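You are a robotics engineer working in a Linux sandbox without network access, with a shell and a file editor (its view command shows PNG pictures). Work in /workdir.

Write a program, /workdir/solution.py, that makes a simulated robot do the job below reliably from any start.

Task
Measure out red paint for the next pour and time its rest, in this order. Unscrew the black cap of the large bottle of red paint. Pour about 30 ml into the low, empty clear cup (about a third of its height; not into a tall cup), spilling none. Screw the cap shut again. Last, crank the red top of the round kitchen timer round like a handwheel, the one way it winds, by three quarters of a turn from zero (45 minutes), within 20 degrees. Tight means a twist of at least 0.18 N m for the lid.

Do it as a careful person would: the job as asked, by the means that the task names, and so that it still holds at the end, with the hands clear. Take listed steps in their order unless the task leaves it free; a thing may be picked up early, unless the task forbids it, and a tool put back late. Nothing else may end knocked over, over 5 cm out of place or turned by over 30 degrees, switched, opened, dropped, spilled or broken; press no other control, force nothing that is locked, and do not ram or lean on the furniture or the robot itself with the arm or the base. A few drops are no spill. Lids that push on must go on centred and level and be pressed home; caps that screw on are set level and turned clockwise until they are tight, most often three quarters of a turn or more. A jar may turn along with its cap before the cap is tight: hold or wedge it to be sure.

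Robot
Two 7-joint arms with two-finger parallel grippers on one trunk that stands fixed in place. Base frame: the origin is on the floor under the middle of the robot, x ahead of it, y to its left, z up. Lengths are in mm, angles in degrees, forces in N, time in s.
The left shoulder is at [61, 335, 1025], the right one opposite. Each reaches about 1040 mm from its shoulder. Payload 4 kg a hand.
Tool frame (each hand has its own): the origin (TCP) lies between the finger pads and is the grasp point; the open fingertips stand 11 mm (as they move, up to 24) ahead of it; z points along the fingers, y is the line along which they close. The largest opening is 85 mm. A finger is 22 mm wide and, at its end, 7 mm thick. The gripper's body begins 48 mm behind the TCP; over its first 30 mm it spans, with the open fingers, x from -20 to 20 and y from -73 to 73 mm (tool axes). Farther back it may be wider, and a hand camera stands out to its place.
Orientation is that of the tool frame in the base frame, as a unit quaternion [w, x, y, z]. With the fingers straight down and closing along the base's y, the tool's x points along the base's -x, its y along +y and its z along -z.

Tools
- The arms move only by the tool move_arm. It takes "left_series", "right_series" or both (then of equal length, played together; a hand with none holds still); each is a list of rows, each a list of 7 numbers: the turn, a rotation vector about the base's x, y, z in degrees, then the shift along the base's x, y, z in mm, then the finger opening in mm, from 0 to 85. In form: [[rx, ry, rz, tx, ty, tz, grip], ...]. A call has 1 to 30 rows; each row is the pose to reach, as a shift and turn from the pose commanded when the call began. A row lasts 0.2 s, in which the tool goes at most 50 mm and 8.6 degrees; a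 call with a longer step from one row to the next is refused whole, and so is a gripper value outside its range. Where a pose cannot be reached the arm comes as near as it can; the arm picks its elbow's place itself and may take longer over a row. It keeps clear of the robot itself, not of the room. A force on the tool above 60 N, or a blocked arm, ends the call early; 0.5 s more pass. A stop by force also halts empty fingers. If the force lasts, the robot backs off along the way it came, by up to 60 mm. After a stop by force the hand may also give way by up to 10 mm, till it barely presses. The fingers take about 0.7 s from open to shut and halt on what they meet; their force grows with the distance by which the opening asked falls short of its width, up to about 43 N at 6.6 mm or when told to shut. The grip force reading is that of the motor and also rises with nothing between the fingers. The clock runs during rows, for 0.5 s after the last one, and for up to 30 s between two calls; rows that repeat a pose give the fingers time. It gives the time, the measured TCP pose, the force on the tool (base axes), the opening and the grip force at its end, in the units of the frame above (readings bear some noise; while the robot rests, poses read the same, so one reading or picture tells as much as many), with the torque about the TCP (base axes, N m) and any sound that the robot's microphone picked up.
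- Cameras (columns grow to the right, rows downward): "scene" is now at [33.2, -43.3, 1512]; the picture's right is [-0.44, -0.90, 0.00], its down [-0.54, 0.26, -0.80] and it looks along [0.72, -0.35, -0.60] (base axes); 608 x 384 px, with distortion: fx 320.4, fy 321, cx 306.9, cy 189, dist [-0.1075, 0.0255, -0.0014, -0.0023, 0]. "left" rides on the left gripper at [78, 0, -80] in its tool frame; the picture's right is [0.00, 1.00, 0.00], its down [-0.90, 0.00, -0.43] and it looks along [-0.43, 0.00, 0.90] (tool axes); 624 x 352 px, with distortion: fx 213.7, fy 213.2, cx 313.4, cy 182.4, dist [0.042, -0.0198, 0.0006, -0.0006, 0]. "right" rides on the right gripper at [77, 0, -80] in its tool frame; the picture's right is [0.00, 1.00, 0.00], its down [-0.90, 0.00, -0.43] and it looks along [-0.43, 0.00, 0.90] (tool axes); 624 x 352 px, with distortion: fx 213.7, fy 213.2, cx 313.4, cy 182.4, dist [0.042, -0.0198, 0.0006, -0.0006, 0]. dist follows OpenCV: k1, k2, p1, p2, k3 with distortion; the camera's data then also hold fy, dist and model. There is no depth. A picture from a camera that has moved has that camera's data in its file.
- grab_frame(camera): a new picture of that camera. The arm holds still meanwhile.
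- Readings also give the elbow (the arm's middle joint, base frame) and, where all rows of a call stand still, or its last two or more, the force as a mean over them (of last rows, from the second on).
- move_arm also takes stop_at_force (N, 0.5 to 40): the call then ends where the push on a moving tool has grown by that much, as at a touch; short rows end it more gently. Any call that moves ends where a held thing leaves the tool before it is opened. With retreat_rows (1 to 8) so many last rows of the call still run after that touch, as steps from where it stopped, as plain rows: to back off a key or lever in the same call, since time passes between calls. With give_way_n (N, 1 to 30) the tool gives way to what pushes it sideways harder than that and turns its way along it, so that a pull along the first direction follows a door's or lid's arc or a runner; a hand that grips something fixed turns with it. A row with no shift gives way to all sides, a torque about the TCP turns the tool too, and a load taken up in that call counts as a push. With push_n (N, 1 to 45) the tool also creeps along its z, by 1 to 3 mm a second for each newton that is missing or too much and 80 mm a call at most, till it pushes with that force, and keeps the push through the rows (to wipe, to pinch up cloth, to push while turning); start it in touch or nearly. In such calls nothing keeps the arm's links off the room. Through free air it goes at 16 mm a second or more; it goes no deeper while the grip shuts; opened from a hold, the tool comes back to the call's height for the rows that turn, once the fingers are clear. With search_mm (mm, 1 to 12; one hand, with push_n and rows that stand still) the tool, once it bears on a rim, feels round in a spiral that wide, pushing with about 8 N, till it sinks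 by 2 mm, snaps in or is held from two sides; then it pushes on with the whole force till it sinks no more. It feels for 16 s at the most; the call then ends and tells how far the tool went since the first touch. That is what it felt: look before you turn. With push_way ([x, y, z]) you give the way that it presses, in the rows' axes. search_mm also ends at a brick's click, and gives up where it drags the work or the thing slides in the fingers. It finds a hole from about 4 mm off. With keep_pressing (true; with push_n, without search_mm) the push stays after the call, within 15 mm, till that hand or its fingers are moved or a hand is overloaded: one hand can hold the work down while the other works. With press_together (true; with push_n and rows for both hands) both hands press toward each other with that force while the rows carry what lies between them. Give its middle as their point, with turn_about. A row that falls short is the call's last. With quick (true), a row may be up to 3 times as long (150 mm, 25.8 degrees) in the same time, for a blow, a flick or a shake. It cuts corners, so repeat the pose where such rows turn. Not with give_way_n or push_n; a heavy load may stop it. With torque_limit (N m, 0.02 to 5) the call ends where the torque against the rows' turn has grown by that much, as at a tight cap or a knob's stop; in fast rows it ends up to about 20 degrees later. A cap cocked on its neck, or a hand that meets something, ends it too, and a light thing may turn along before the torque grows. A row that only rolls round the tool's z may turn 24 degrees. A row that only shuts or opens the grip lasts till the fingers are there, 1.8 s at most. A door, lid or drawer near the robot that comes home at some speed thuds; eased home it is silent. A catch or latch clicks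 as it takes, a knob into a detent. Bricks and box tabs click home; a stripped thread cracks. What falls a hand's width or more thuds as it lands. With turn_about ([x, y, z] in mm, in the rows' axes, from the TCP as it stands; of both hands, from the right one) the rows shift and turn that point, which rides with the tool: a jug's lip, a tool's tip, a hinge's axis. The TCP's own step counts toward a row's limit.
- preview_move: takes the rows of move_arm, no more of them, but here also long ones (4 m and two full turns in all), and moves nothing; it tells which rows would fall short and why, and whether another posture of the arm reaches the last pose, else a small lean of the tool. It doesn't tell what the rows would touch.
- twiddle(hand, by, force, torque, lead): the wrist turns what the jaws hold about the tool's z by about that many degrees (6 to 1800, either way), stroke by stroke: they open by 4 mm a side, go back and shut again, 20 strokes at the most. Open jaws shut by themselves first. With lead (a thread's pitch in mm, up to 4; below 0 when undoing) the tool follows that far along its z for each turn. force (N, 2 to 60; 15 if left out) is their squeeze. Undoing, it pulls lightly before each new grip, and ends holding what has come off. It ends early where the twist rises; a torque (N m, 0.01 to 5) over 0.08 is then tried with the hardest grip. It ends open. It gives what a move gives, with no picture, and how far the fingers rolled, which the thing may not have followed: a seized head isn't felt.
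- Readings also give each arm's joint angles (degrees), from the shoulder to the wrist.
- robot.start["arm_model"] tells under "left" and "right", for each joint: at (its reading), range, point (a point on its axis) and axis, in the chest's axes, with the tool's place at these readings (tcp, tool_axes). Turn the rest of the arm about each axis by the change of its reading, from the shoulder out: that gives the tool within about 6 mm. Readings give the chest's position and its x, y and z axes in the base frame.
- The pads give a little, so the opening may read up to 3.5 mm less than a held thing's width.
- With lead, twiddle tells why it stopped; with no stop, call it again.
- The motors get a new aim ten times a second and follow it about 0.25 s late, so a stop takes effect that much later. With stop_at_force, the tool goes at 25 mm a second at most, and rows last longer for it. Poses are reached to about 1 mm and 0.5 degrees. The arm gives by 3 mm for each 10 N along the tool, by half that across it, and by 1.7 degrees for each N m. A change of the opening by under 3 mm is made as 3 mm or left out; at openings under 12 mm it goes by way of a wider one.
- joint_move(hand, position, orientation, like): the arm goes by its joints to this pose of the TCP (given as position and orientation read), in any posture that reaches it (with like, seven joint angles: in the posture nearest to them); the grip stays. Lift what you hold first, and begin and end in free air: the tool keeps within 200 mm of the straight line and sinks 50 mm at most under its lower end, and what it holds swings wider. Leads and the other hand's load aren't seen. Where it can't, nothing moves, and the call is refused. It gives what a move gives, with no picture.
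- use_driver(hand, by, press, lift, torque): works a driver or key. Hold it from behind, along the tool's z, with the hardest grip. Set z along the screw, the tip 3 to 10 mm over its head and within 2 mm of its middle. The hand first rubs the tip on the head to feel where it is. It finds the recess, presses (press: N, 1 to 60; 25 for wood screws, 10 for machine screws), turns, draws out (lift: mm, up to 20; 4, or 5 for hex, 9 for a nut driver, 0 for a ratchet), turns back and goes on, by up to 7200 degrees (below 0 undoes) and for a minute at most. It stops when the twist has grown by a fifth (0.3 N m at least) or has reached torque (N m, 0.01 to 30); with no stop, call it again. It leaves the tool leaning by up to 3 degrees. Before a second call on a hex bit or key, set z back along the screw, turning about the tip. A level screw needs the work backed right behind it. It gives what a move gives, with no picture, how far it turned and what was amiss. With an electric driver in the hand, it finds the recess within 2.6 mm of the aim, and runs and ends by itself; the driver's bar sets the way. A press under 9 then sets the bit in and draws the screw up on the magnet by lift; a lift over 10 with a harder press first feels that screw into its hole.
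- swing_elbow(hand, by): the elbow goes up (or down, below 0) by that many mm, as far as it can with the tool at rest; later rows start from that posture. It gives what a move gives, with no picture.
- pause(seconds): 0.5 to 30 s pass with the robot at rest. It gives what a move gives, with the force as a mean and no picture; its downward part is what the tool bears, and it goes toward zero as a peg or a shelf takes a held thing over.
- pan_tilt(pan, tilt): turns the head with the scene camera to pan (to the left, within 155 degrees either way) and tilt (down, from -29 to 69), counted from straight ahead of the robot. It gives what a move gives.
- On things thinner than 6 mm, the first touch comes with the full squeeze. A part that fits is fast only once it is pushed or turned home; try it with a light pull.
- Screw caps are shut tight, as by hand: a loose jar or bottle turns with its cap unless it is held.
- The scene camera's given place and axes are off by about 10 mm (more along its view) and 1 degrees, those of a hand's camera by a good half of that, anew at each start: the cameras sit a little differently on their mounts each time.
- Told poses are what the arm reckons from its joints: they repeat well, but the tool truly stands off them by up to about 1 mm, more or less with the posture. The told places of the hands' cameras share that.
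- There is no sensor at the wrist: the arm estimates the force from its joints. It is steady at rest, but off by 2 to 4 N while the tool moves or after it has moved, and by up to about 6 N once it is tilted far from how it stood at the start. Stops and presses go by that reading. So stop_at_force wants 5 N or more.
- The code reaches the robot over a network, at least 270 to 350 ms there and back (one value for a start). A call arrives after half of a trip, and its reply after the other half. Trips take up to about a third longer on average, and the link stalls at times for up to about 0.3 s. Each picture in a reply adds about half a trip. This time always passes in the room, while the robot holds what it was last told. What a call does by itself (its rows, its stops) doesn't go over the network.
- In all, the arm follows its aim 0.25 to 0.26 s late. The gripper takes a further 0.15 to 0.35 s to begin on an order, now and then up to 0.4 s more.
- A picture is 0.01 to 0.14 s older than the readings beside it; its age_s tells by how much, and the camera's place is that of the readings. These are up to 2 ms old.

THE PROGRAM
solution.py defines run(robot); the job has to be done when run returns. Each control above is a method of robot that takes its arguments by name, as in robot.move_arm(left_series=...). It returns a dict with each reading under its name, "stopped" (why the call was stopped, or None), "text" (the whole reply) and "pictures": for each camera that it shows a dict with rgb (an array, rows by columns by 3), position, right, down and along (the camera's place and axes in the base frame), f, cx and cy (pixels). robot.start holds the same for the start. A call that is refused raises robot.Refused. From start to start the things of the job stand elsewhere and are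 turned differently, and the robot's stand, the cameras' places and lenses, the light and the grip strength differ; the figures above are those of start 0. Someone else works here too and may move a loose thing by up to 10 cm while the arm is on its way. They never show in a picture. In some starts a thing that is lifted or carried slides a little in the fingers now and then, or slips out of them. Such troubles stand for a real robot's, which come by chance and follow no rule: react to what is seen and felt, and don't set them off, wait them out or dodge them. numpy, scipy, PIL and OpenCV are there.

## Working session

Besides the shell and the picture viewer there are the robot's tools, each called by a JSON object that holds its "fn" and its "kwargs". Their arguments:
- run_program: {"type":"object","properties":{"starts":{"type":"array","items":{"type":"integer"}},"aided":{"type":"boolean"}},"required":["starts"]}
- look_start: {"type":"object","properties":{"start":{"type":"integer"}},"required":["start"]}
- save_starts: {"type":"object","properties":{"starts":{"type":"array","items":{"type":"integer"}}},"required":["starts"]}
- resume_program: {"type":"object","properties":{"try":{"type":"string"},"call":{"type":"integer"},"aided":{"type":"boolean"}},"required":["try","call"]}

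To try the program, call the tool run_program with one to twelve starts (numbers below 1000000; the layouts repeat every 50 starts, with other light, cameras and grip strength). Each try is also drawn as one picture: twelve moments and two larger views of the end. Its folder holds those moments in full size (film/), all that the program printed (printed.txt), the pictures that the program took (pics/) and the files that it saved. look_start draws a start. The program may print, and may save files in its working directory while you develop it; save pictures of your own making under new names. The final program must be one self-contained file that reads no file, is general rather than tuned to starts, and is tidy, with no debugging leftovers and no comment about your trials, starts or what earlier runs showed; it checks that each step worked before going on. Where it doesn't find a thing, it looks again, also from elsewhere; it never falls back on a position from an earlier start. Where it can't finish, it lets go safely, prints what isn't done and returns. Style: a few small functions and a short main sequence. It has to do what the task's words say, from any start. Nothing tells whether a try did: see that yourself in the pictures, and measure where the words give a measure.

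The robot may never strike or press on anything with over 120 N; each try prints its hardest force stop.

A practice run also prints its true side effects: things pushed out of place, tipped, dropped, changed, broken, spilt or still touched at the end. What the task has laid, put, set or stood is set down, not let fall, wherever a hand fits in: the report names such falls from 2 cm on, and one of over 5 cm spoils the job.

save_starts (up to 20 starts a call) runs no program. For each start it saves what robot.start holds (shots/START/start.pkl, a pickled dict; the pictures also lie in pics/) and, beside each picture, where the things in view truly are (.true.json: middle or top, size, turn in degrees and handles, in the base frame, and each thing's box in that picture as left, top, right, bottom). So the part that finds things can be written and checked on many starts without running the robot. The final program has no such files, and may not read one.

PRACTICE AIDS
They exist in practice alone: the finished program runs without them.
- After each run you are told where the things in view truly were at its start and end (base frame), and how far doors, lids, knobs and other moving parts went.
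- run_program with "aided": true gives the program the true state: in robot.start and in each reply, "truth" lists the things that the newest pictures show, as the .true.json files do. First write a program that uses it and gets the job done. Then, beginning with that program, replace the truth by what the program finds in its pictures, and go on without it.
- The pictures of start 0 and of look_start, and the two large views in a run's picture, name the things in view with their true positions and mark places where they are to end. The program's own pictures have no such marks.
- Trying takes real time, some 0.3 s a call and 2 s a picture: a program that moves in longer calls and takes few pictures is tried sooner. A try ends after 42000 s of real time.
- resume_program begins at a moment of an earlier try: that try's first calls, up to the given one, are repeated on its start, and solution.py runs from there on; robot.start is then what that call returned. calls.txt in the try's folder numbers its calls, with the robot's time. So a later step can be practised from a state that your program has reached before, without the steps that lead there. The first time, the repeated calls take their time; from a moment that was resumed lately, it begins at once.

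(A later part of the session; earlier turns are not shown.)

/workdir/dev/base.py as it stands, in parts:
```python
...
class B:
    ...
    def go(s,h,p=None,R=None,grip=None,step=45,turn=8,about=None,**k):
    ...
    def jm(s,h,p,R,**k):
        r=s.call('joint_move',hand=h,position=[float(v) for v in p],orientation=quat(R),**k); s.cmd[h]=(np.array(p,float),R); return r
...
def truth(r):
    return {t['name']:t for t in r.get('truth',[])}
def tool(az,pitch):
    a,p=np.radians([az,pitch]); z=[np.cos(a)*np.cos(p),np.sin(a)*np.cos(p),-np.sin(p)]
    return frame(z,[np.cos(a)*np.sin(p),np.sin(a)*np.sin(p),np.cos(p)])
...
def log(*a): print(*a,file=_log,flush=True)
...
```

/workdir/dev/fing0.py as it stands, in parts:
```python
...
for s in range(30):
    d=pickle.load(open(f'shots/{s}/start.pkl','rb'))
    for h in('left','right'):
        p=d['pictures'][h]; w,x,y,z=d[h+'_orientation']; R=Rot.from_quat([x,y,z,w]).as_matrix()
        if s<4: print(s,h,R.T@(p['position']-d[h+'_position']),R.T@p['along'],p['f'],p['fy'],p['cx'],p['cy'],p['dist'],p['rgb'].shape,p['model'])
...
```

View /tmp/a.png

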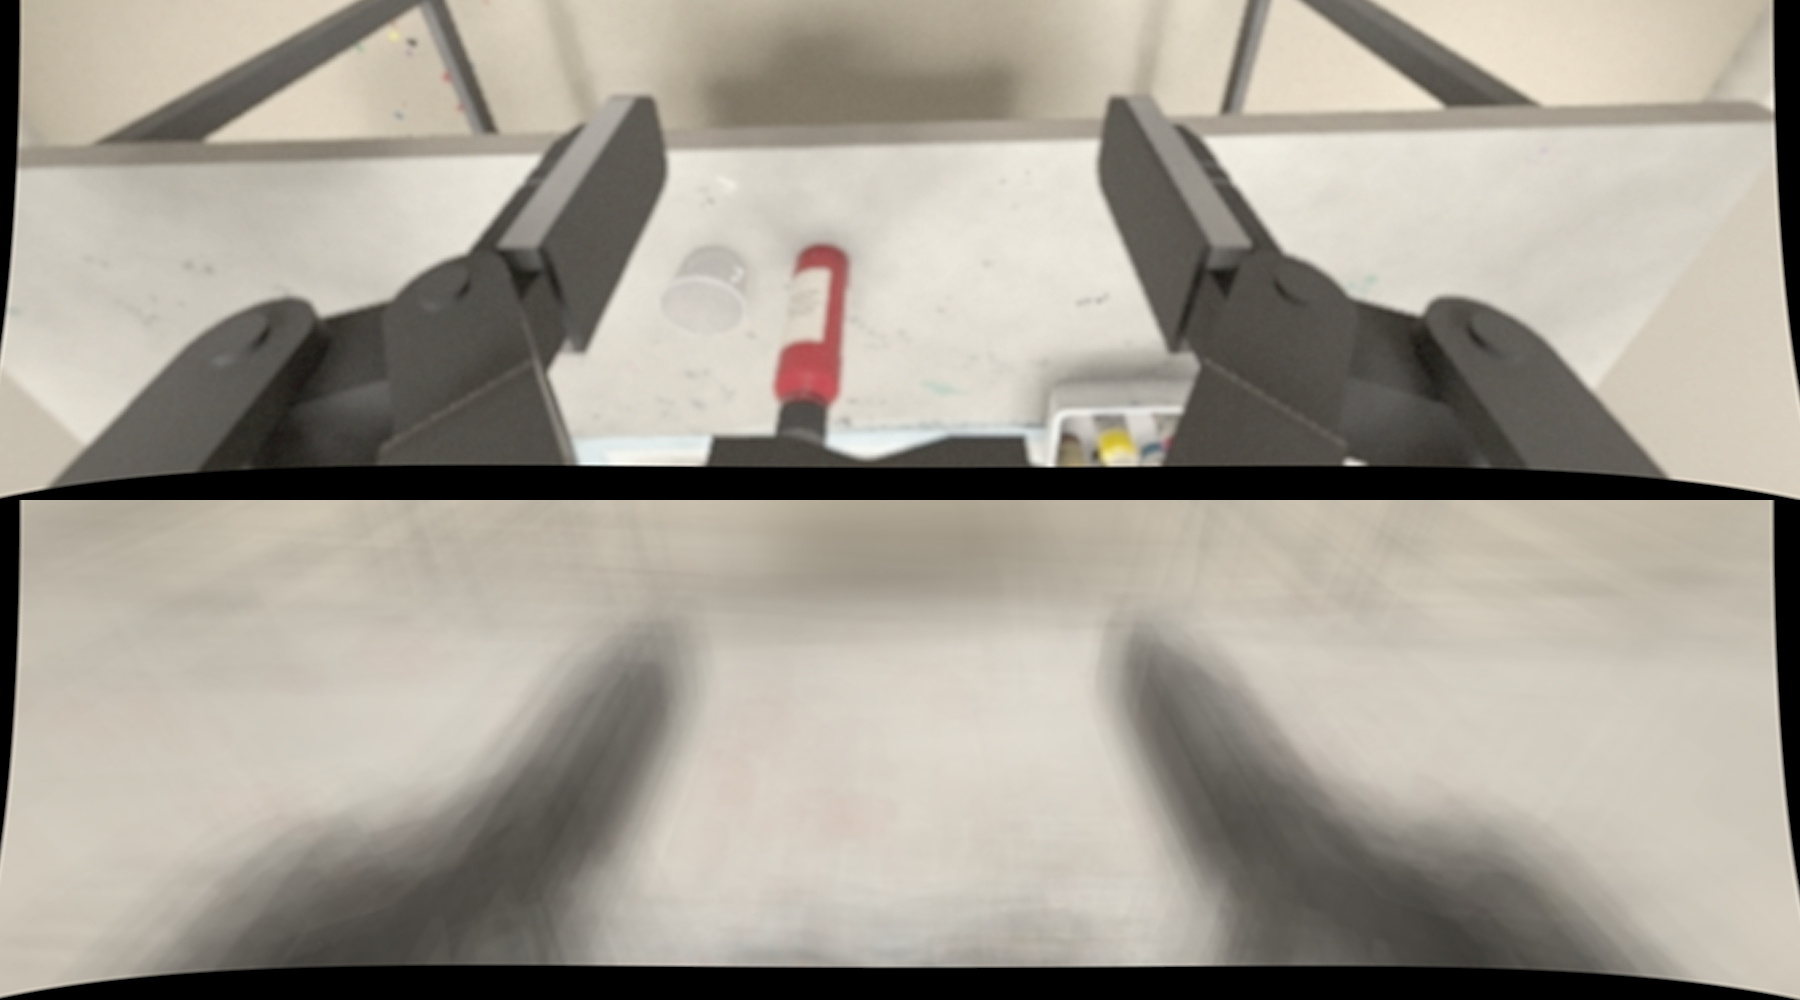

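```bash
cd /workdir; cat > dev/fing1.py <<'E'
import pickle,numpy as np,cv2
from scipy.spatial.transform import Rotation as Rot
from scipy.ndimage import map_coordinates, gaussian_filter1d
from scipy.optimize import least_squares
from scipy.sparse import lil_matrix
np.set_printoptions(precision=2,suppress=True,linewidth=170)
a=np.radians(25.5)
A0=np.array([[0,1,0],[-np.cos(a),0,-np.sin(a)],[-np.sin(a),0,np.cos(a)]]); P0=np.array([77.,0,-80])
pics=[]
for s in range(30):
    d=pickle.load(open(f'shots/{s}/start.pkl','rb'))
    for h in('left','right'):
        p=d['pictures'][h]; p['g']=cv2.GaussianBlur(p['rgb'].astype(np.float32).mean(2),(0,0),.6); pics.append(p)
def proj(p,c,X):
    q=(X-P0-c[:3])@Rot.from_rotvec(np.radians(c[3:6])).as_matrix()@A0.T
    x,y=q[:,0]/q[:,2],q[:,1]/q[:,2]; k1,k2,p1,p2,k3=p['dist']; r=x*x+y*y; g=1+k1*r+k2*r*r
    return np.c_[p['f']*(x*g+2*p1*x*y+p2*(r+2*x*x))+p['cx'],p['fy']*(y*g+p1*(r+2*y*y)+2*p2*x*y)+p['cy']]
# left-finger samples in the undistorted picture of pics[4]: u,v, outward normal angle, plane x
seg=[((622,97),(646,97),2,9),((657,112),(665,152),2,0),((655,204),(594,332),5,-11),((606,106),(596,116),1,11),((545,156),(480,240),3,7),
     ((440,261),(404,284),2,19),((372,305),(336,314),2,7),((290,298),(280,298),1,19),((250,307),(215,328),2,19),((175,365),(100,440),4,19),((556,388),(568,428),2,-19),((730,436),(780,436),2,17)]
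U=[];N=[];PX=[]
for a_,b_,n,x in seg:
    a_,b_=np.array(a_,float),np.array(b_,float); t=(b_-a_)/np.linalg.norm(b_-a_); nr=np.array([t[1],-t[0]])
    for k in (np.linspace(0,1,n) if n>1 else [.5]): U.append(a_+(b_-a_)*k); N.append(nr); PX.append(x)
U=np.array(U);N=np.array(N);PX=np.array(PX,float)
flip=[0]*9+[1]*15+[0]*4
N[np.array(flip,bool)]*=-1
# camera of pics[4] from pad corners
X=np.array([[11,-42.6,-26.5],[-11,-42.6,-26.5],[9,-42.6,11],[11,42.6,-26.5],[-11,42.6,-26.5],[9,42.6,11]])
uv=np.array([[539,248],[585,351],[653,97],[1210,249],[1170,351],[1110,98]],float)
pp={'f':600,'fy':600,'cx':900,'cy':0,'dist':np.zeros(5)}
r=least_squares(lambda c:np.r_[(proj(pp,c,X)-uv).ravel()/2,c/[4,4,4,.4,.4,.4]],np.zeros(6)); c4=r.x; print(c4,r.fun)
rays=np.c_[(U[:,0]-900)/600,U[:,1]/600,np.ones(len(U))]@A0@Rot.from_rotvec(np.radians(c4[3:])).as_matrix().T
C=P0+c4[:3]; M=C+rays*((PX-C[0])/rays[:,0])[:,None]
M[2:4]=C+rays[2:4]*((-42.6-C[1])/rays[2:4,1])[:,None]
print(M)
def full(M): return np.r_[M,M*[1,-1,1]]
NN=np.r_[N,N*[-1,1]]
def samp(g,pts): return map_coordinates(g,[pts[...,1],pts[...,0]],order=1,mode='nearest')
def coarse(p,M):
    g=np.log(cv2.GaussianBlur(p['g'],(0,0),1.5)+10); F=full(M)
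    T=np.mgrid[-14:15:1.5,-14:15:1.5,-14:15:2].reshape(3,-1).T
    u=proj(p,np.zeros(6),(F[None]-T[:,None]).reshape(-1,3)).reshape(len(T),-1,2)
    sc=np.clip(samp(g,u+2.5*NN)-samp(g,u-2.5*NN),-.4,.4).mean(1)
    return np.r_[T[sc.argmax()],0,0,0,0]
def edges(p,c,M,reach):
    u=proj(p,c,full(M)); t=np.arange(-reach-1,reach+1.01,.1); tg=NN[:,::-1]*[1,-1]
    pr=np.mean([samp(p['g'],u[:,None]+k*tg[:,None]+t[None,:,None]*NN[:,None]) for k in(-1.5,-.5,.5,1.5)],0)
    d=gaussian_filter1d(pr,6,axis=1,order=1)[:,10:-10]*10; i=d.argmax(1)
    ok=(d.max(1)>6)&(i>0)&(i<d.shape[1]-1)&(u[:,1]<348)&(u[:,0]>3)&(u[:,0]<620)
    return u+t[10:-10][i][:,None]*NN,ok
SG=np.array([4,4,4,.35,.35,.35,.3])
def fit(p,c,M):
    for reach in(4,3,2):
        e,ok=edges(p,c,M,reach)
        c=least_squares(lambda c:np.r_[(((proj(p,c,full(M))-e)*NN).sum(1)+c[6])[ok]/.3,c/SG],c,loss='soft_l1').x
    return c
cs=np.array([fit(p,coarse(p,M),M) for p in pics]); M0=M.copy(); n=len(M)
for it in range(4):
    E=[edges(p,c,M,3 if it<2 else 1.5) for p,c in zip(pics,cs)]
    def res(v):
        M=v[:3*n].reshape(n,3); cs=v[3*n:].reshape(-1,7); F=full(M)
        return np.concatenate([np.r_[(((proj(p,c,F)-e)*NN).sum(1)+c[6])*ok/.15,c/SG] for p,c,(e,ok) in zip(pics,cs,E)]+[(M-M0).ravel()/15,(M[2:9,1]+42.6)/.1,(M[4:9,0]+11)/.3,(M[:4,2]-11)/.7])
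    v=np.r_[M.ravel(),cs.ravel()]; S=lil_matrix((len(res(v)),len(v)),dtype=int); m=2*n+7
    for k in range(60):
        S[k*m:(k+1)*m,3*n+7*k:3*n+7*k+7]=1
        for j in range(2*n): S[k*m+j,3*(j%n):3*(j%n)+3]=1
    for j,col in enumerate(list(range(3*n))+[3*i+1 for i in range(2,9)]+[3*i for i in range(4,9)]+[3*i+2 for i in range(4)]): S[60*m+j,col]=1
    r=least_squares(res,v,jac_sparsity=S,loss='soft_l1',x_scale='jac',max_nfev=60); M=r.x[:3*n].reshape(n,3); cs=r.x[3*n:].reshape(-1,7)
    f=r.fun[:60*m].reshape(60,m)[:,:2*n]*.15; print(it,np.median(np.abs(f[f!=0])),cs.mean(0),cs.std(0))
    cs=np.array([fit(p,coarse(p,M),M) for p in pics])
print(np.c_[M,np.degrees(np.arctan2(N[:,1],N[:,0])),np.abs(f).mean(0)[:n],(f!=0).mean(0)[:n]]); print(np.sort(np.abs(f).mean(1))[-6:], np.abs(cs).max(0))
pickle.dump((M,N,cs),open('dev/fing.pkl','wb'))
E
time python3 dev/fing1.py | tail -36
```

```text
 [-19.   -44.03 -31.69]
 [ 17.   -11.45 -52.09]
 [ 17.    -7.15 -52.09]]
0 0.06906681669126663 [ 0.02 -0.15  0.45 -0.04 -0.01  0.04 -0.  ] [4.06 3.55 6.71 0.4  0.31 0.3  0.11]
1 0.07187241116367313 [ 0.04  0.01  0.52 -0.04 -0.03  0.05  0.02] [4.09 3.37 6.63 0.42 0.39 0.33 0.28]
2 0.06749841090223968 [ 0.02 -0.03  0.44 -0.01 -0.01  0.07 -0.01] [4.15 3.44 6.56 0.41 0.31 0.33 0.11]
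3 0.07379633034317351 [-0.2   0.1   0.68  0.01 -0.01  0.09  0.  ] [4.12 3.58 6.54 0.39 0.33 0.42 0.11]
[[  14.04 -116.01    5.38  -90.      0.04    0.07]
 [   8.16   -1.47   10.71  -90.      0.03    0.07]
 [   3.04  -42.55   12.    -11.31    0.06    0.97]
 [  -4.71  -42.61   11.59  -11.31    0.1     0.97]
 [ -10.93  -42.58    2.52   25.48    0.11    1.  ]
 [ -10.97  -42.59   -4.95   25.48    0.08    1.  ]
 [ -11.01  -42.6   -11.71   25.48    0.08    1.  ]
 [ -11.03  -42.6   -17.19   25.48    0.06    1.  ]
 [ -11.08  -42.62  -22.89   25.48    0.07    0.95]
 [  12.13  -47.81    3.59 -135.      0.12    0.83]
 [   9.15  -53.86   -4.75 -142.27    0.08    1.  ]
 [   7.48  -55.36  -16.75 -142.27    0.07    1.  ]
 [   7.09  -55.7   -22.52 -142.27    0.09    1.  ]
 [  10.91  -54.3   -28.21 -122.57    0.14    0.97]
 [  11.07  -55.49  -29.32 -122.57    0.09    0.97]
 [   6.82  -69.28  -32.32 -104.04    0.14    0.9 ]
 [   7.13  -63.53  -31.17 -104.04    0.13    0.97]
 [   6.23  -34.57  -29.78  -90.      0.02    0.08]
 [  44.95  -23.36  -38.5  -120.96    0.      0.02]
 [  11.99  -73.76  -38.35 -120.96    0.08    0.88]
 [  12.65  -72.45  -42.89 -135.      0.08    0.77]
 [  12.83  -71.96  -45.12 -135.      0.05    0.65]
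 [  12.89  -71.6   -46.98 -135.      0.05    0.53]
 [  12.96  -71.27  -48.71 -135.      0.04    0.42]
 [  -7.04  -36.99  -38.94  -16.7     0.06    0.35]
 [  -7.38  -34.42  -42.    -16.7     0.08    0.28]
 [  11.62  -13.8   -48.14  -90.      0.09    0.37]
 [  11.21  -13.97  -47.91  -90.      0.07    0.38]]
[0.13 0.14 0.14 0.16 0.17 0.19] [12.24  7.89 16.13  1.1   0.87  1.24  0.29]
real	0m23.440s
user	0m36.675s
sys	0m1.729s
```

```bash
cd /workdir; python3 - <<'E'
s=open('dev/fing1.py').read()
s=s.replace("(M[:4,2]-11)/.7])","(M[:4,2]-11)/.7,((proj(pp,c4,M)-U)*N[:,::-1]*[1,-1]).sum(1)/.5])")
s=s.replace("    r=least_squares(res,v","    for j in range(n): S[S.shape[0]-n+j,3*j:3*j+3]=1\n    r=least_squares(res,v")
s=s.replace("-14:15:1.5,-14:15:1.5,-14:15:2]","-15:16:1.5,-15:16:1.5,-22:23:2]").replace("SG=np.array([4,4,4,.35,.35,.35,.3])","SG=np.array([4,4,6.5,.35,.35,.35,.15])")
s=s.replace("    cs=np.array([fit(p,coarse(p,M),M) for p in pics])\nprint","    cs=np.array([fit(p,coarse(p,M),M) for p in pics]); c4=cs[4]\nprint").replace("range(4):\n    E=","range(6):\n    E=")
open('dev/fing1.py','w').write(s)
E
python3 dev/fing1.py | tail -32
```

```text
3 0.06647390239714907 [ 0.08 -0.03  2.19 -0.03  0.01  0.05 -0.01] [4.22 3.57 6.84 0.4  0.3  0.32 0.11]
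4 0.06884037449338218 [ 0.01 -0.08  2.31 -0.04  0.01  0.04 -0.01] [4.21 3.49 6.82 0.38 0.31 0.31 0.11]
5 0.07163412919623416 [-0.13 -0.14  2.93 -0.06 -0.    0.01 -0.  ] [4.18 3.39 6.8  0.37 0.31 0.32 0.11]
[[  10.56  -47.35   11.44  -90.      0.21    0.8 ]
 [  10.01  -43.28   11.98  -90.      0.14    0.97]
 [   4.45  -42.49   14.08  -11.31    0.08    1.  ]
 [  -5.22  -42.52   14.09  -11.31    0.08    1.  ]
 [ -10.96  -42.6     5.62   25.48    0.08    1.  ]
 [ -10.98  -42.61   -1.99   25.48    0.07    1.  ]
 [ -10.99  -42.6    -8.76   25.48    0.09    1.  ]
 [ -10.99  -42.59  -14.8    25.48    0.09    1.  ]
 [ -11.04  -42.6   -20.19   25.48    0.07    0.92]
 [  10.85  -49.08    6.11 -135.      0.1     0.83]
 [   6.79  -55.97   -1.04 -142.27    0.07    1.  ]
 [   6.77  -55.99  -10.49 -142.27    0.05    1.  ]
 [   6.71  -56.03  -18.43 -142.27    0.06    1.  ]
 [  11.91  -54.11  -26.59 -122.57    0.06    1.  ]
 [  11.74  -56.15  -29.88 -122.57    0.07    0.98]
 [   6.96  -62.92  -28.56 -104.04    0.07    0.95]
 [   7.    -66.3   -29.84 -104.04    0.07    0.93]
 [  12.06  -68.81  -31.35  -90.      0.08    0.98]
 [  11.94  -71.63  -32.83 -120.96    0.07    0.93]
 [  11.91  -73.44  -35.14 -120.96    0.07    0.9 ]
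 [  11.9   -73.55  -39.31 -135.      0.1     0.8 ]
 [  11.99  -73.13  -41.97 -135.      0.09    0.68]
 [  12.15  -72.65  -44.49 -135.      0.07    0.57]
 [  12.06  -72.47  -46.67 -135.      0.05    0.42]
 [  -8.36  -42.83  -29.92  -16.7     0.17    0.53]
 [  12.19  -28.74  -46.21  -16.7     0.14    0.32]
 [  10.54  -13.53  -45.41  -90.      0.05    0.35]
 [  10.08   -8.74  -45.16  -90.      0.05    0.38]]
[0.14 0.14 0.15 0.16 0.19 0.2 ] [12.03  9.08 21.87  0.95  0.69  0.75  0.22]
```

```bash
cd /workdir; python3 - <<'E'
import pickle,numpy as np
M,N,cs=pickle.load(open('dev/fing.pkl','rb')); M=M-[0,0,2.95]
A=np.degrees(np.arctan2(N[:,1],N[:,0]))
rows=[f"({m[0]:.2f}, {m[1]:.2f}, {m[2]:.2f}, {a:.0f})" for i,(m,a) in enumerate(zip(M,A)) if i not in(0,24,25,5)]
print('\n'.join('    '+', '.join(rows[i:i+3])+',' for i in range(0,len(rows),3)),file=open('/tmp/rows','w'))
E
cat > dev/v0.py <<E
import cv2
import numpy as np
from scipy.ndimage import gaussian_filter1d, map_coordinates
from scipy.optimize import least_squares
from scipy.spatial.transform import Rotation
UP = np.array([0.0, 0.0, 1.0])
TABLE = 780.0
FINGER = np.array([
$(cat /tmp/rows)
])
E
cat >> dev/v0.py <<'E'
def place(shift=(0, 0, 0), turn=(0, 0, 0)):
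    pose = np.eye(4)
    pose[:3, :3] = Rotation.from_rotvec(turn, degrees=True).as_matrix()
    pose[:3, 3] = shift
    return pose
def apply(pose, points):
    return np.asarray(points) @ pose[:3, :3].T + pose[:3, 3]
def sample(image, pixels):
    return map_coordinates(image, [pixels[..., 1], pixels[..., 0]], order=1, mode="nearest")
def told_pose(picture):
    pose = place(picture["position"])
    pose[:3, :3] = np.column_stack([picture["right"], picture["down"], picture["along"]])
    return pose
class View:
    def __init__(self, picture, pose):
        self.picture, self.pose = picture, pose
        rgb = cv2.GaussianBlur(picture["rgb"].astype(np.float32), (0, 0), 0.6)
        self.grey = rgb.mean(2)
    def project(self, points):
        p = self.picture
        x, y, z = np.moveaxis(apply(np.linalg.inv(self.pose), points), -1, 0)
        z = np.maximum(z, np.hypot(x, y) / 1.85)
        x, y = x / z, y / z
        k1, k2, p1, p2, k3 = p["dist"]
        r = x * x + y * y
        gain = 1 + r * (k1 + r * (k2 + r * k3)) + 2 * (p1 * y + p2 * x)
        return np.stack([p["f"] * (x * gain + p2 * r) + p["cx"], p["fy"] * (y * gain + p1 * r) + p["cy"]], -1)
def find_edges(image, pixels, normals, reach, least, order=1):
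    steps = np.arange(-reach - 2, reach + 2.01, 0.125)
    line = pixels[:, None] + steps[:, None] * normals[:, None]
    along = (normals[:, ::-1] * [1, -1])[:, None]
    profile = np.mean([sample(image, line + k * along) for k in (-1, 0, 1)], 0)
    strength = -gaussian_filter1d(profile, 5 * order, order=order)[:, 16:-16] * 8 ** order
    best = strength.argmax(1)
    inside = ((pixels > 3) & (pixels < np.array(image.shape[::-1]) - 4)).all(1)
    good = inside & (strength.max(1) > least) & (best > 0) & (best < strength.shape[1] - 1)
    return line[np.arange(len(line)), best + 16], good
def fit_outline(image, outline, guess, spread, least, reaches=(5, 3, 2), order=1):
    values = guess = np.array(guess, float)
    for reach in reaches:
        pixels_at, normals = outline(values)
        edges, good = find_edges(image, pixels_at(values), normals, reach, least, order)
        def misses(v):
            return ((pixels_at(v) - edges) * normals).sum(1)[good]
        values = least_squares(lambda v: np.r_[misses(v) / (0.15 * reach), (v - guess) / spread], values, loss="soft_l1").x
    return values, (abs(misses(values)) < 0.8).sum() / len(good)
def calibrate(picture, tool):
    view = View(picture, np.linalg.inv(tool) @ told_pose(picture))
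    points = np.r_[FINGER[:, :3], FINGER[:, :3] * [1, -1, 1]]
    angles = np.radians(np.r_[FINGER[:, 3], 180 - FINGER[:, 3]])
    normals = np.c_[np.cos(angles), np.sin(angles)]
    points = apply(np.linalg.inv(view.pose), points)
    view.pose = np.eye(4)
    shifts = np.mgrid[-18:19:1.5, -18:19:1.5, -24:25:2].reshape(3, -1).T
    pixels = view.project(points - shifts[:, None])
    light = np.log(cv2.GaussianBlur(view.grey, (0, 0), 1.5) + 10)
    score = np.clip(sample(light, pixels + 2.5 * normals) - sample(light, pixels - 2.5 * normals), -0.4, 0.4).mean(1)
    def pixels_at(v):
        return view.project(apply(np.linalg.inv(place(v[:3], v[3:6])), points)) + v[6] * normals
    v, share = fit_outline(-view.grey, lambda _: (pixels_at, normals), [*shifts[score.argmax()], 0, 0, 0, 0], [5, 5, 5, 0.5, 0.5, 0.5, 0.2], 5)
    return place(v[:3], v[3:6]), share
E
cat > dev/rec.py <<'E'


import pickle as _pickle, time as _time, traceback as _tb
_log = open('log.txt', 'w')
def log(*a): print(*a, file=_log, flush=True)
class _Rec:
    def __init__(s, robot):
        s._r = robot; s.start = robot.start; s.Refused = robot.Refused; s.last = robot.start; s.n = 0; s.f = open('frames.pkl', 'wb')
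    def __getattr__(s, name):
        def call(**k):
            try: r = getattr(s._r, name)(**k)
            except s._r.Refused as e:
                log('REFUSED', name, str(e)[:300]); raise
            s.n += 1
            who = '>'.join(f.name for f in _tb.extract_stack() if f.filename.endswith('solution.py') and f.name not in ('call', 'run', '<module>'))
            if 'left_position' in r:
                s.last = r
                hs = [k['hand']] if 'hand' in k else [h for h in ('left', 'right') if h + '_series' in k]
                ex = ' / '.join(l for l in r['text'].split('\n') if not l.startswith(('left', 'right', 'chest', 'head', 'time')))
                log(f"#{s.n} t={r['time']} {who} {name}", *[f"{h} p={r[h+'_position']} F={r[h+'_ft_force']} gap={r[h+'_finger_gap']} J={[round(j) for j in r[h+'_joint angles']]}" for h in hs], ex)
            elif name == 'preview_move': log(f"#{s.n} {who} preview", r['text'][:250])
            for c, p in r.get('pictures', {}).items():
                q = dict(p); q['rgb'] = cv2.imencode('.png', p['rgb'])[1]
                _pickle.dump(dict(n=s.n, who=who, cam=c, pic=q, truth=r.get('truth'), last={a: b for a, b in s.last.items() if a not in ('pictures', 'truth')}), s.f); s.f.flush()
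                if r.get('truth'):
                    log(f'#{s.n}   truth', '; '.join(f"{t['name'][:7]} {t['centre']} y{t.get('yaw','')} t{t.get('tilt','')} {t.get('now','')}" for t in r['truth'] if t['name'] in ('large paint bottle', 'clean paint cup', 'dial', 'kitchen timer') or t['name'] == 'lid' and t['size'][0] > 30))
            return r
        return call
_run = run
def run(robot):
    _run(_Rec(robot))
E
cat > dev/e5.py <<'E'
def run(robot):
    b=B(robot); t=truth(robot.start)
    def see(c):
        r=b.call('grab_frame',camera=c); t.update(truth(r))
    for h,s in(('left',1),('right',-1)):
        b.jm(h,[470,s*260,1060],tool(0,45),like=[0,20,0,100,0,15,0])
    see('left');see('right')
    b.call('pan_tilt',pan=0,tilt=40); see('scene')
    for n,h in(('large paint bottle','left'),('clean paint cup','right'),('dial','right')):
        p=np.array(t[n]['centre']); az=np.degrees(np.arctan2(p[1]-(335 if h=='left' else -335),p[0]-61))
        R=tool(az,40); b.go(h,[*(p-R[:,2]*150)[:2],980],R); see(h)
        if h=='left': b.go(h,[470,360,1060],tool(0,45))
E
cat dev/base.py dev/e5.py dev/rec.py > solution.py
```

```text
(no output)
```

{"fn": "run_program", "kwargs": {"starts": [1,3,5,8], "aided": true}}

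```text
start 1: the program ran to its end; ended at 38 s after 13 calls; force stops 0; side effects: none; picture: runs/010_start1/film.png
truly, at the start (base frame, mm): large paint bottle middle [833.0, 279.0, 854.0], turned -167.0 degrees; clean paint cup middle [720.0, 4.0, 802.0], turned 22.0 degrees; dial middle [796.0, -336.0, 828.0], turned to 0.0 degrees (shut 0.0, open 355.0)
truly, at the end (base frame, mm): large paint bottle middle [833.0, 279.0, 854.0], turned -167.0 degrees; clean paint cup middle [720.0, 4.0, 802.0], turned 22.0 degrees; dial middle [796.0, -336.0, 828.0], turned to 0.0 degrees (shut 0.0, open 355.0); kitchen timer middle [796.0, -336.0, 797.0], turned -44.0 degrees; silicone spatula middle [1031.0, -329.0, 834.0], turned 61.0 degrees; paint cup middle [1011.0, -364.0, 802.0], turned -95.0 degrees; lid middle [833.0, 279.0, 921.0], turned -167.0 degrees
truly, parts that move: dial turns from 0 (shut) to 355 (open) degrees: 0 at the start, 0 to 0 on the way, 0 at the end

start 3: the program ran to its end; ended at 40 s after 13 calls; force stops 0; side effects: none; picture: runs/010_start3/film.png
truly, at the start (base frame, mm): large paint bottle middle [833.0, -159.0, 854.0], turned 3.0 degrees; clean paint cup middle [747.0, -153.0, 802.0], turned 98.0 degrees; dial middle [780.0, -439.0, 828.0], turned to 0.0 degrees (shut 0.0, open 355.0); lid middle [833.0, -159.0, 921.0], turned 3.0 degrees
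truly, at the end (base frame, mm): large paint bottle middle [833.0, -159.0, 854.0], turned 3.0 degrees; clean paint cup middle [747.0, -153.0, 802.0], turned 98.0 degrees; dial middle [780.0, -439.0, 828.0], turned to 0.0 degrees (shut 0.0, open 355.0); kitchen timer middle [780.0, -439.0, 797.0], turned -12.0 degrees; lid middle [833.0, -159.0, 921.0], turned 3.0 degrees; paint cup middle [1059.0, -422.0, 802.0], turned -93.0 degrees; silicone spatula middle [1078.0, -386.0, 834.0], turned 62.0 degrees
truly, parts that move: dial turns from 0 (shut) to 355 (open) degrees: 0 at the start, 0 to 0 on the way, 0 at the end

start 5: the program ran to its end; ended at 36 s after 13 calls; force stops 0; side effects: none; picture: runs/010_start5/film.png
truly, at the start (base frame, mm): large paint bottle middle [904.0, 416.0, 854.0], turned -49.0 degrees; clean paint cup middle [918.0, -35.0, 802.0], turned 51.0 degrees; dial middle [802.0, -258.0, 828.0], turned to 0.0 degrees (shut 0.0, open 355.0)
truly, at the end (base frame, mm): large paint bottle middle [904.0, 416.0, 854.0], turned -49.0 degrees; clean paint cup middle [918.0, -35.0, 802.0], turned 51.0 degrees; dial middle [802.0, -258.0, 828.0], turned to 0.0 degrees (shut 0.0, open 355.0); kitchen timer middle [802.0, -258.0, 797.0], turned -96.0 degrees
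truly, parts that move: dial turns from 0 (shut) to 355 (open) degrees: 0 at the start, 0 to 0 on the way, 0 at the end

start 8: the program ran to its end; ended at 36 s after 13 calls; force stops 0; side effects: none; picture: runs/010_start8/film.png
truly, at the start (base frame, mm): large paint bottle middle [743.0, 2.0, 854.0], turned 102.0 degrees; clean paint cup middle [908.0, -303.0, 802.0], turned 75.0 degrees; dial middle [785.0, -389.0, 828.0], turned to 0.0 degrees (shut 0.0, open 355.0); lid middle [743.0, 2.0, 921.0], turned 102.0 degrees
truly, at the end (base frame, mm): large paint bottle middle [743.0, 2.0, 854.0], turned 102.0 degrees; clean paint cup middle [908.0, -303.0, 802.0], turned 75.0 degrees; dial middle [785.0, -389.0, 828.0], turned to 0.0 degrees (shut 0.0, open 355.0); kitchen timer middle [785.0, -389.0, 797.0], turned 151.0 degrees; lid middle [743.0, 2.0, 921.0], turned 102.0 degrees; paint cup middle [1065.0, -410.0, 802.0], turned -95.0 degrees; silicone spatula middle [1085.0, -376.0, 834.0], turned 60.0 degrees
truly, parts that move: dial turns from 0 (shut) to 355 (open) degrees: 0 at the start, 0 to 0 on the way, 0 at the end
```

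```bash
cd /workdir; grep -v truth runs/010_start8/log.txt | cut -c1-170; cat > dev/off.py <<'E'
import pickle,glob,numpy as np,cv2,sys
from scipy.spatial.transform import Rotation
np.set_printoptions(precision=2,suppress=True,linewidth=170)
def frames(d):
    out=[]
    with open(d+'/frames.pkl','rb') as f:
        while True:
            try: x=pickle.load(f)
            except EOFError: break
            x['pic']['rgb']=cv2.imdecode(x['pic']['rgb'],1); x['T']={t['name']:t for t in (x['truth'] or []) if not(t['name']=='lid' and t['size'][0]<30)}; out.append(x)
    return out
def tcp(r,h):
    T=np.eye(4); w,x,y,z=r[h+'_orientation']; T[:3,:3]=Rotation.from_quat([x,y,z,w]).as_matrix(); T[:3,3]=r[h+'_position']; return T
def grid(ims,cols,name='/tmp/a.png'):
    h=max(i.shape[0] for i in ims); w=max(i.shape[1] for i in ims); m=np.zeros((h*((len(ims)+cols-1)//cols),w*cols,3),np.uint8)
    for k,i in enumerate(ims): m[h*(k//cols):h*(k//cols)+i.shape[0],w*(k%cols):w*(k%cols)+i.shape[1]]=i if i.ndim==3 else i[...,None]
    cv2.imwrite(name,m[:,:,::-1])
E
cat > /tmp/t.py <<'E'
import sys; sys.path.insert(0,'dev')
from off import *; from v0 import *
ims=[]
for s in(1,3,5,8):
    F=frames(f'runs/010_start{s}')
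    for f in F:
        if f['cam']!='scene':
            T=tcp(f['last'],f['cam']); c,sh=calibrate(f['pic'],T); m=np.linalg.inv(T)@told_pose(f['pic']); k=m@c
            print(s,f['cam'][0],m[:3,3],k[:3,3],Rotation.from_matrix(c[:3,:3]).as_rotvec(degrees=True),round(sh,2))
    ims+=[F[i]['pic']['rgb'] for i in(0,1,2)]
grid(ims[:3]+ims[6:],3)
E
python3 /tmp/t.py
```

```text
#1 t=9.2 jm joint_move left p=[469.9, 260.1, 1059.6] F=[-0.3, -0.2, 0.5] gap=85.2 J=[-24, -10, -36, 129, 14, 16, -26] 
#2 t=18.5 jm joint_move right p=[470.1, -259.9, 1059.6] F=[1.7, 0.6, 0.8] gap=85.2 J=[-24, -10, -35, 129, 13, 16, -24] 
#5 t=20.7  pan_tilt 
#7 t=24.6 go move_arm left p=[639.4, 51.0, 979.8] F=[-2.1, 0.4, 2.2] gap=85.2 J=[-6, 35, -47, 108, 109, 24, -96] 
#9 t=28.7 go move_arm left p=[469.6, 360.1, 1060.6] F=[0.0, 0.7, 0.5] gap=85.2 J=[-106, 26, -120, 130, 64, 30, -55] 
#10 t=32.8 go move_arm right p=[793.1, -307.3, 981.3] F=[1.2, 0.5, 1.1] gap=85.2 J=[-17, 40, -31, 90, 84, 16, -72] 
#12 t=35.8 go move_arm right p=[671.2, -380.4, 980.0] F=[0.0, 0.2, 3.1] gap=85.2 J=[-35, 30, -42, 114, 119, 20, -110] 
1 l [ 76.26  -0.19 -79.6 ] [ 70.5    5.   -64.24] [-0.09  0.16  0.66] 0.6
1 r [ 76.34  -0.39 -80.66] [ 79.81  -4.19 -86.69] [ 0.4   0.13 -0.23] 0.96
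1 l [ 76.42   0.09 -80.09] [ 70.54   4.99 -64.19] [-0.16  0.19  0.7 ] 0.6
1 r [ 76.41  -0.04 -81.2 ] [ 79.99  -4.01 -86.52] [ 0.31  0.04 -0.25] 0.98
1 r [ 76.65  -0.53 -80.89] [ 79.97  -3.68 -86.55] [ 0.21 -0.08 -0.18] 1.0
3 l [ 76.27   0.11 -80.29] [ 79.7    3.76 -81.42] [0.32 0.15 0.11] 0.83
3 r [ 76.19  -0.47 -80.36] [ 83.11  -6.54 -80.87] [-0.24  0.24  0.17] 0.79
3 l [ 76.29  -0.06 -79.72] [ 79.77   3.71 -81.33] [0.34 0.09 0.17] 0.83
3 r [ 76.16  -0.99 -80.87] [ 83.13  -6.88 -80.76] [-0.38  0.35  0.13] 0.79
3 r [ 76.35  -0.24 -80.78] [ 83.1   -6.73 -80.86] [-0.22  0.39  0.2 ] 0.81
5 l [ 76.27   0.21 -79.72] [ 83.76  -0.69 -82.4 ] [ 0.02 -0.19  0.05] 0.81
5 r [ 76.19  -0.44 -80.78] [ 76.26  -2.19 -83.7 ] [-0.09  0.35  0.24] 0.96
5 l [ 76.14   0.1  -80.3 ] [ 83.75  -0.96 -82.41] [-0.1  -0.11  0.03] 0.83
5 r [ 75.61   0.13 -81.15] [ 76.26  -2.1  -83.68] [-0.2   0.45  0.38] 1.0
5 r [ 76.1   -0.63 -80.28] [ 76.27  -2.09 -83.65] [0.   0.42 0.38] 1.0
8 l [ 76.4    0.15 -79.87] [ 75.21  -1.91 -80.54] [-0.08 -0.    0.08] 0.88
8 r [ 76.33  -0.52 -80.35] [ 79.13  -1.07 -71.86] [-0.04 -0.17  0.21] 0.73
8 l [ 75.92  -0.92 -80.02] [ 75.26  -2.18 -80.47] [-0.21 -0.22  0.38] 0.9
8 r [ 76.91  -0.03 -80.58] [ 79.11  -0.86 -71.84] [ 0.09 -0.26  0.26] 0.73
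8 r [ 75.9   -0.13 -80.6 ] [ 79.13  -0.78 -71.89] [ 0.   -0.19  0.25] 0.73
```

View /tmp/a.png

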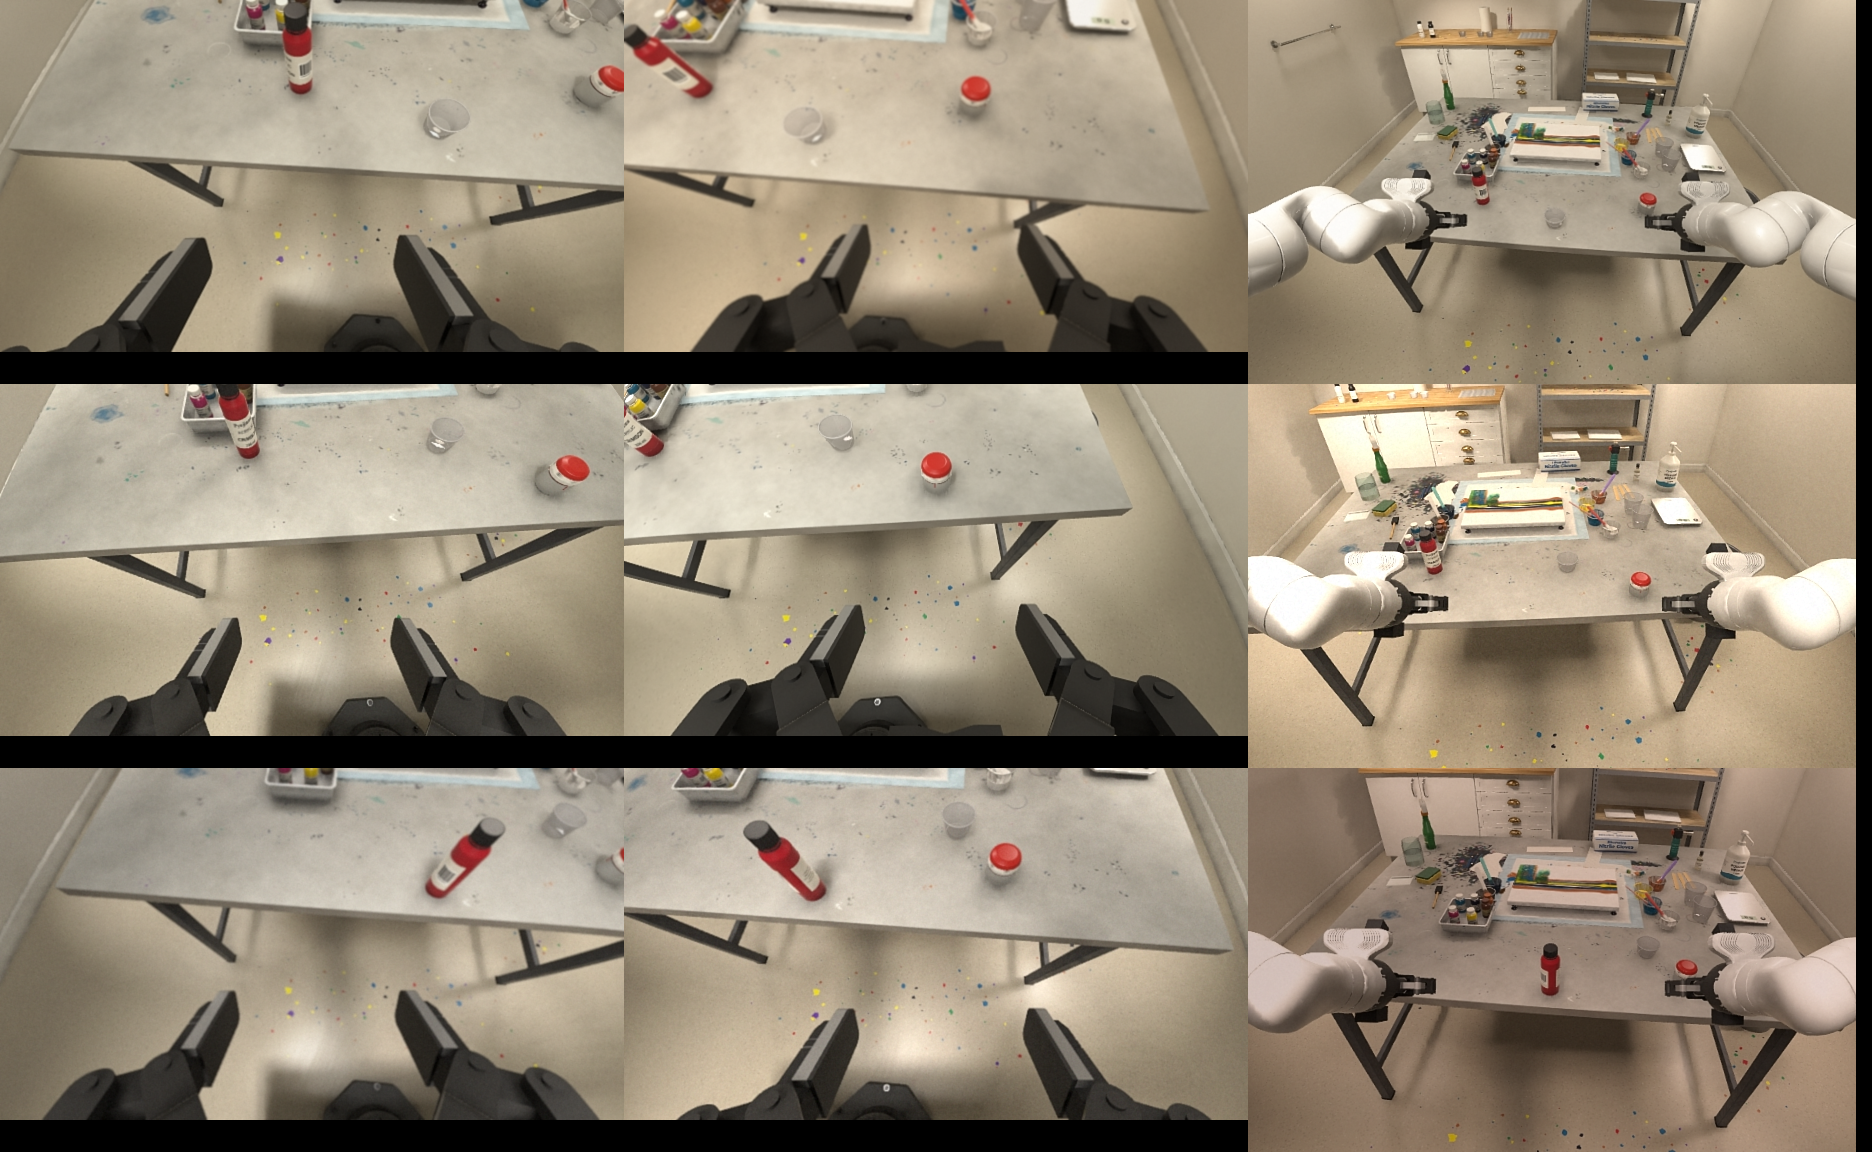

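```bash
cd /workdir; cat > dev/e6.py <<'E'
def run(robot):
    b=B(robot); t=truth(robot.start)
    def see(c):
        b.call('pause',seconds=.5); r=b.call('grab_frame',camera=c); t.update(truth(r))
    for h,s in(('left',1),('right',-1)):
        b.jm(h,[520,s*130,1000],tool(0,42),like=[0,20,0,100,0,15,0]); see(h)
        b.go(h,[520,s*400,1000]); see(h)
    p=np.array(t['large paint bottle']['centre']); R=tool(0,6); p[2]=780+72
    b.jm('left',p-R[:,2]*150+[0,0,150],R,like=[0,50,0,90,0,-60,0]); b.go('left',p-R[:,2]*80); see('left'); b.go('left',p-R[:,2]*30+[0,0,-15]); see('left');b.go('left',p+[0,0,10]); see('left')
    b.go('left',p-R[:,2]*100)
    for n in('clean paint cup','dial'):
        p=np.array(t[n]['centre']); az=np.degrees(np.arctan2(p[1]+335,p[0]-61)); p[2]=830
        R=tool(az,8); b.jm('right',p-R[:,2]*70+[0,0,150],R,like=[0,50,0,90,0,-60,0]); b.go('right',p-R[:,2]*60); see('right')
        R=tool(az,30); b.go('right',p-R[:,2]*70,R); see('right')
        R=tool(az,60); b.go('right',p-R[:,2]*60,R); see('right')
        b.go('right',p-R[:,2]*170)
E
cat dev/base.py dev/e6.py dev/rec.py > solution.py
```

```text
(no output)
```

{"fn": "run_program", "kwargs": {"starts": [4,7], "aided": true}}

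```text
start 4: the program crashed; ended at 0 s after 1 calls; force stops 0; side effects: none; picture: runs/011_start4/film.png
truly, at the start (base frame, mm): large paint bottle middle [785.0, 298.0, 854.0], turned 133.0 degrees; clean paint cup middle [712.0, -47.0, 802.0], turned -66.0 degrees; dial middle [851.0, -211.0, 828.0], turned to 0.0 degrees (shut 0.0, open 355.0)
truly, at the end (base frame, mm): large paint bottle middle [785.0, 298.0, 854.0], turned 133.0 degrees; clean paint cup middle [712.0, -47.0, 802.0], turned -66.0 degrees; dial middle [851.0, -211.0, 828.0], turned to 0.0 degrees (shut 0.0, open 355.0)
truly, parts that move: dial turns from 0 (shut) to 355 (open) degrees: 0 at the start, 0 to 0 on the way, 0 at the end
Traceback (most recent call last):
  File "solution.py", line 97, in run
    _run(_Rec(robot))
    ~~~~^^^^^^^^^^^^^
  File "solution.py", line 56, in run
    b.jm(h,[520,s*130,1000],tool(0,42),like=[0,20,0,100,0,15,0]); see(h)
    ~~~~^^^^^^^^^^^^^^^^^^^^^^^^^^^^^^^^^^^^^^^^^^^^^^^^^^^^^^^^
  File "solution.py", line 38, in jm
    r=s.call('joint_move',hand=h,position=[float(v) for v in p],orientation=quat(R),**k); s.cmd[h]=(np.array(p,float),R); return r
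  File "solution.py", line 20, in call
    r=getattr(s.robot,name)(**k)
  File "solution.py", line 77, in call
    try: r = getattr(s._r, name)(**k)
             ~~~~~~~~~~~~~~~~~~~^^^^^
Refused: it found no way there; nothing moved

start 7: the program crashed; ended at 0 s after 1 calls; force stops 0; side effects: none; picture: runs/011_start7/film.png
truly, at the start (base frame, mm): large paint bottle middle [778.0, 213.0, 854.0], turned 73.0 degrees; clean paint cup middle [767.0, 74.0, 802.0], turned -167.0 degrees; dial middle [812.0, -353.0, 828.0], turned to 0.0 degrees (shut 0.0, open 355.0)
truly, at the end (base frame, mm): large paint bottle middle [778.0, 213.0, 854.0], turned 73.0 degrees; clean paint cup middle [767.0, 74.0, 802.0], turned -167.0 degrees; dial middle [812.0, -353.0, 828.0], turned to 0.0 degrees (shut 0.0, open 355.0)
truly, parts that move: dial turns from 0 (shut) to 355 (open) degrees: 0 at the start, 0 to 0 on the way, 0 at the end
Traceback (most recent call last):
  File "solution.py", line 97, in run
    _run(_Rec(robot))
    ~~~~^^^^^^^^^^^^^
  File "solution.py", line 56, in run
    b.jm(h,[520,s*130,1000],tool(0,42),like=[0,20,0,100,0,15,0]); see(h)
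    ~~~~^^^^^^^^^^^^^^^^^^^^^^^^^^^^^^^^^^^^^^^^^^^^^^^^^^^^^^^^
  File "solution.py", line 38, in jm
    r=s.call('joint_move',hand=h,position=[float(v) for v in p],orientation=quat(R),**k); s.cmd[h]=(np.array(p,float),R); return r
  File "solution.py", line 20, in call
    r=getattr(s.robot,name)(**k)
  File "solution.py", line 77, in call
    try: r = getattr(s._r, name)(**k)
             ~~~~~~~~~~~~~~~~~~~^^^^^
Refused: it found no way there; nothing moved
```

```bash
cd /workdir; cat > /tmp/t.py <<'E'
import sys; sys.path.insert(0,'dev')
from off import *; from v0 import *
ims=[]
def side(f,C,name,zs,sc=6):
    v=View(f['pic'],told_pose(f['pic'])@C[f['cam']]); c=np.array(f['T'][name]['centre']); c[2]=780
    d=v.pose[:3,3]-c; print(name,c,d); d[2]=0; d/=np.linalg.norm(d); l=np.cross(UP,d)
    z,y=np.mgrid[zs[1]:zs[0]:-1/sc,-42:42:1/sc]
    px=v.project(c+y[...,None]*l+z[...,None]*UP).astype(np.float32); im=cv2.remap(f['pic']['rgb'],px[...,0],px[...,1],cv2.INTER_CUBIC)
    for k in range(zs[0],zs[1],10): cv2.line(im,(0,(zs[1]-k)*sc),(30,(zs[1]-k)*sc),(0,255,0)); cv2.putText(im,str(k),(0,(zs[1]-k)*sc),0,.45,(0,90,0))
    for k in range(-40,41,10): cv2.line(im,((k+42)*sc,0),((k+42)*sc,15),(0,255,0))
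    return im
F=frames('runs/011_start7'); C={f['cam']:calibrate(f['pic'],tcp(f['last'],f['cam']))[0] for f in F[:4]}
grid([side(F[5],C,'large paint bottle',(-30,160),5),side(F[6],C,'large paint bottle',(-30,160),5),np.vstack([side(F[7],C,'clean paint cup',(-30,70),5),side(F[10],C,'dial',(-20,80),5)]),np.vstack([cv2.resize(F[i]['pic']['rgb'][100:300,200:420],None,fx=2.5,fy=2.5) for i in(8,11)])],4)
E
python3 /tmp/t.py
```

```text
Traceback (most recent call last):
  File "/tmp/t.py", line 13, in <module>
    grid([side(F[5],C,'large paint bottle',(-30,160),5),side(F[6],C,'large paint bottle',(-30,160),5),np.vstack([side(F[7],C,'clean paint cup',(-30,70),5),side(F[10],C,'dial',(-20,80),5)]),np.vstack([cv2.resize(F[i]['pic']['rgb'][100:300,200:420],None,fx=2.5,fy=2.5) for i in(8,11)])],4)
               ~^^^
IndexError: list index out of range
```

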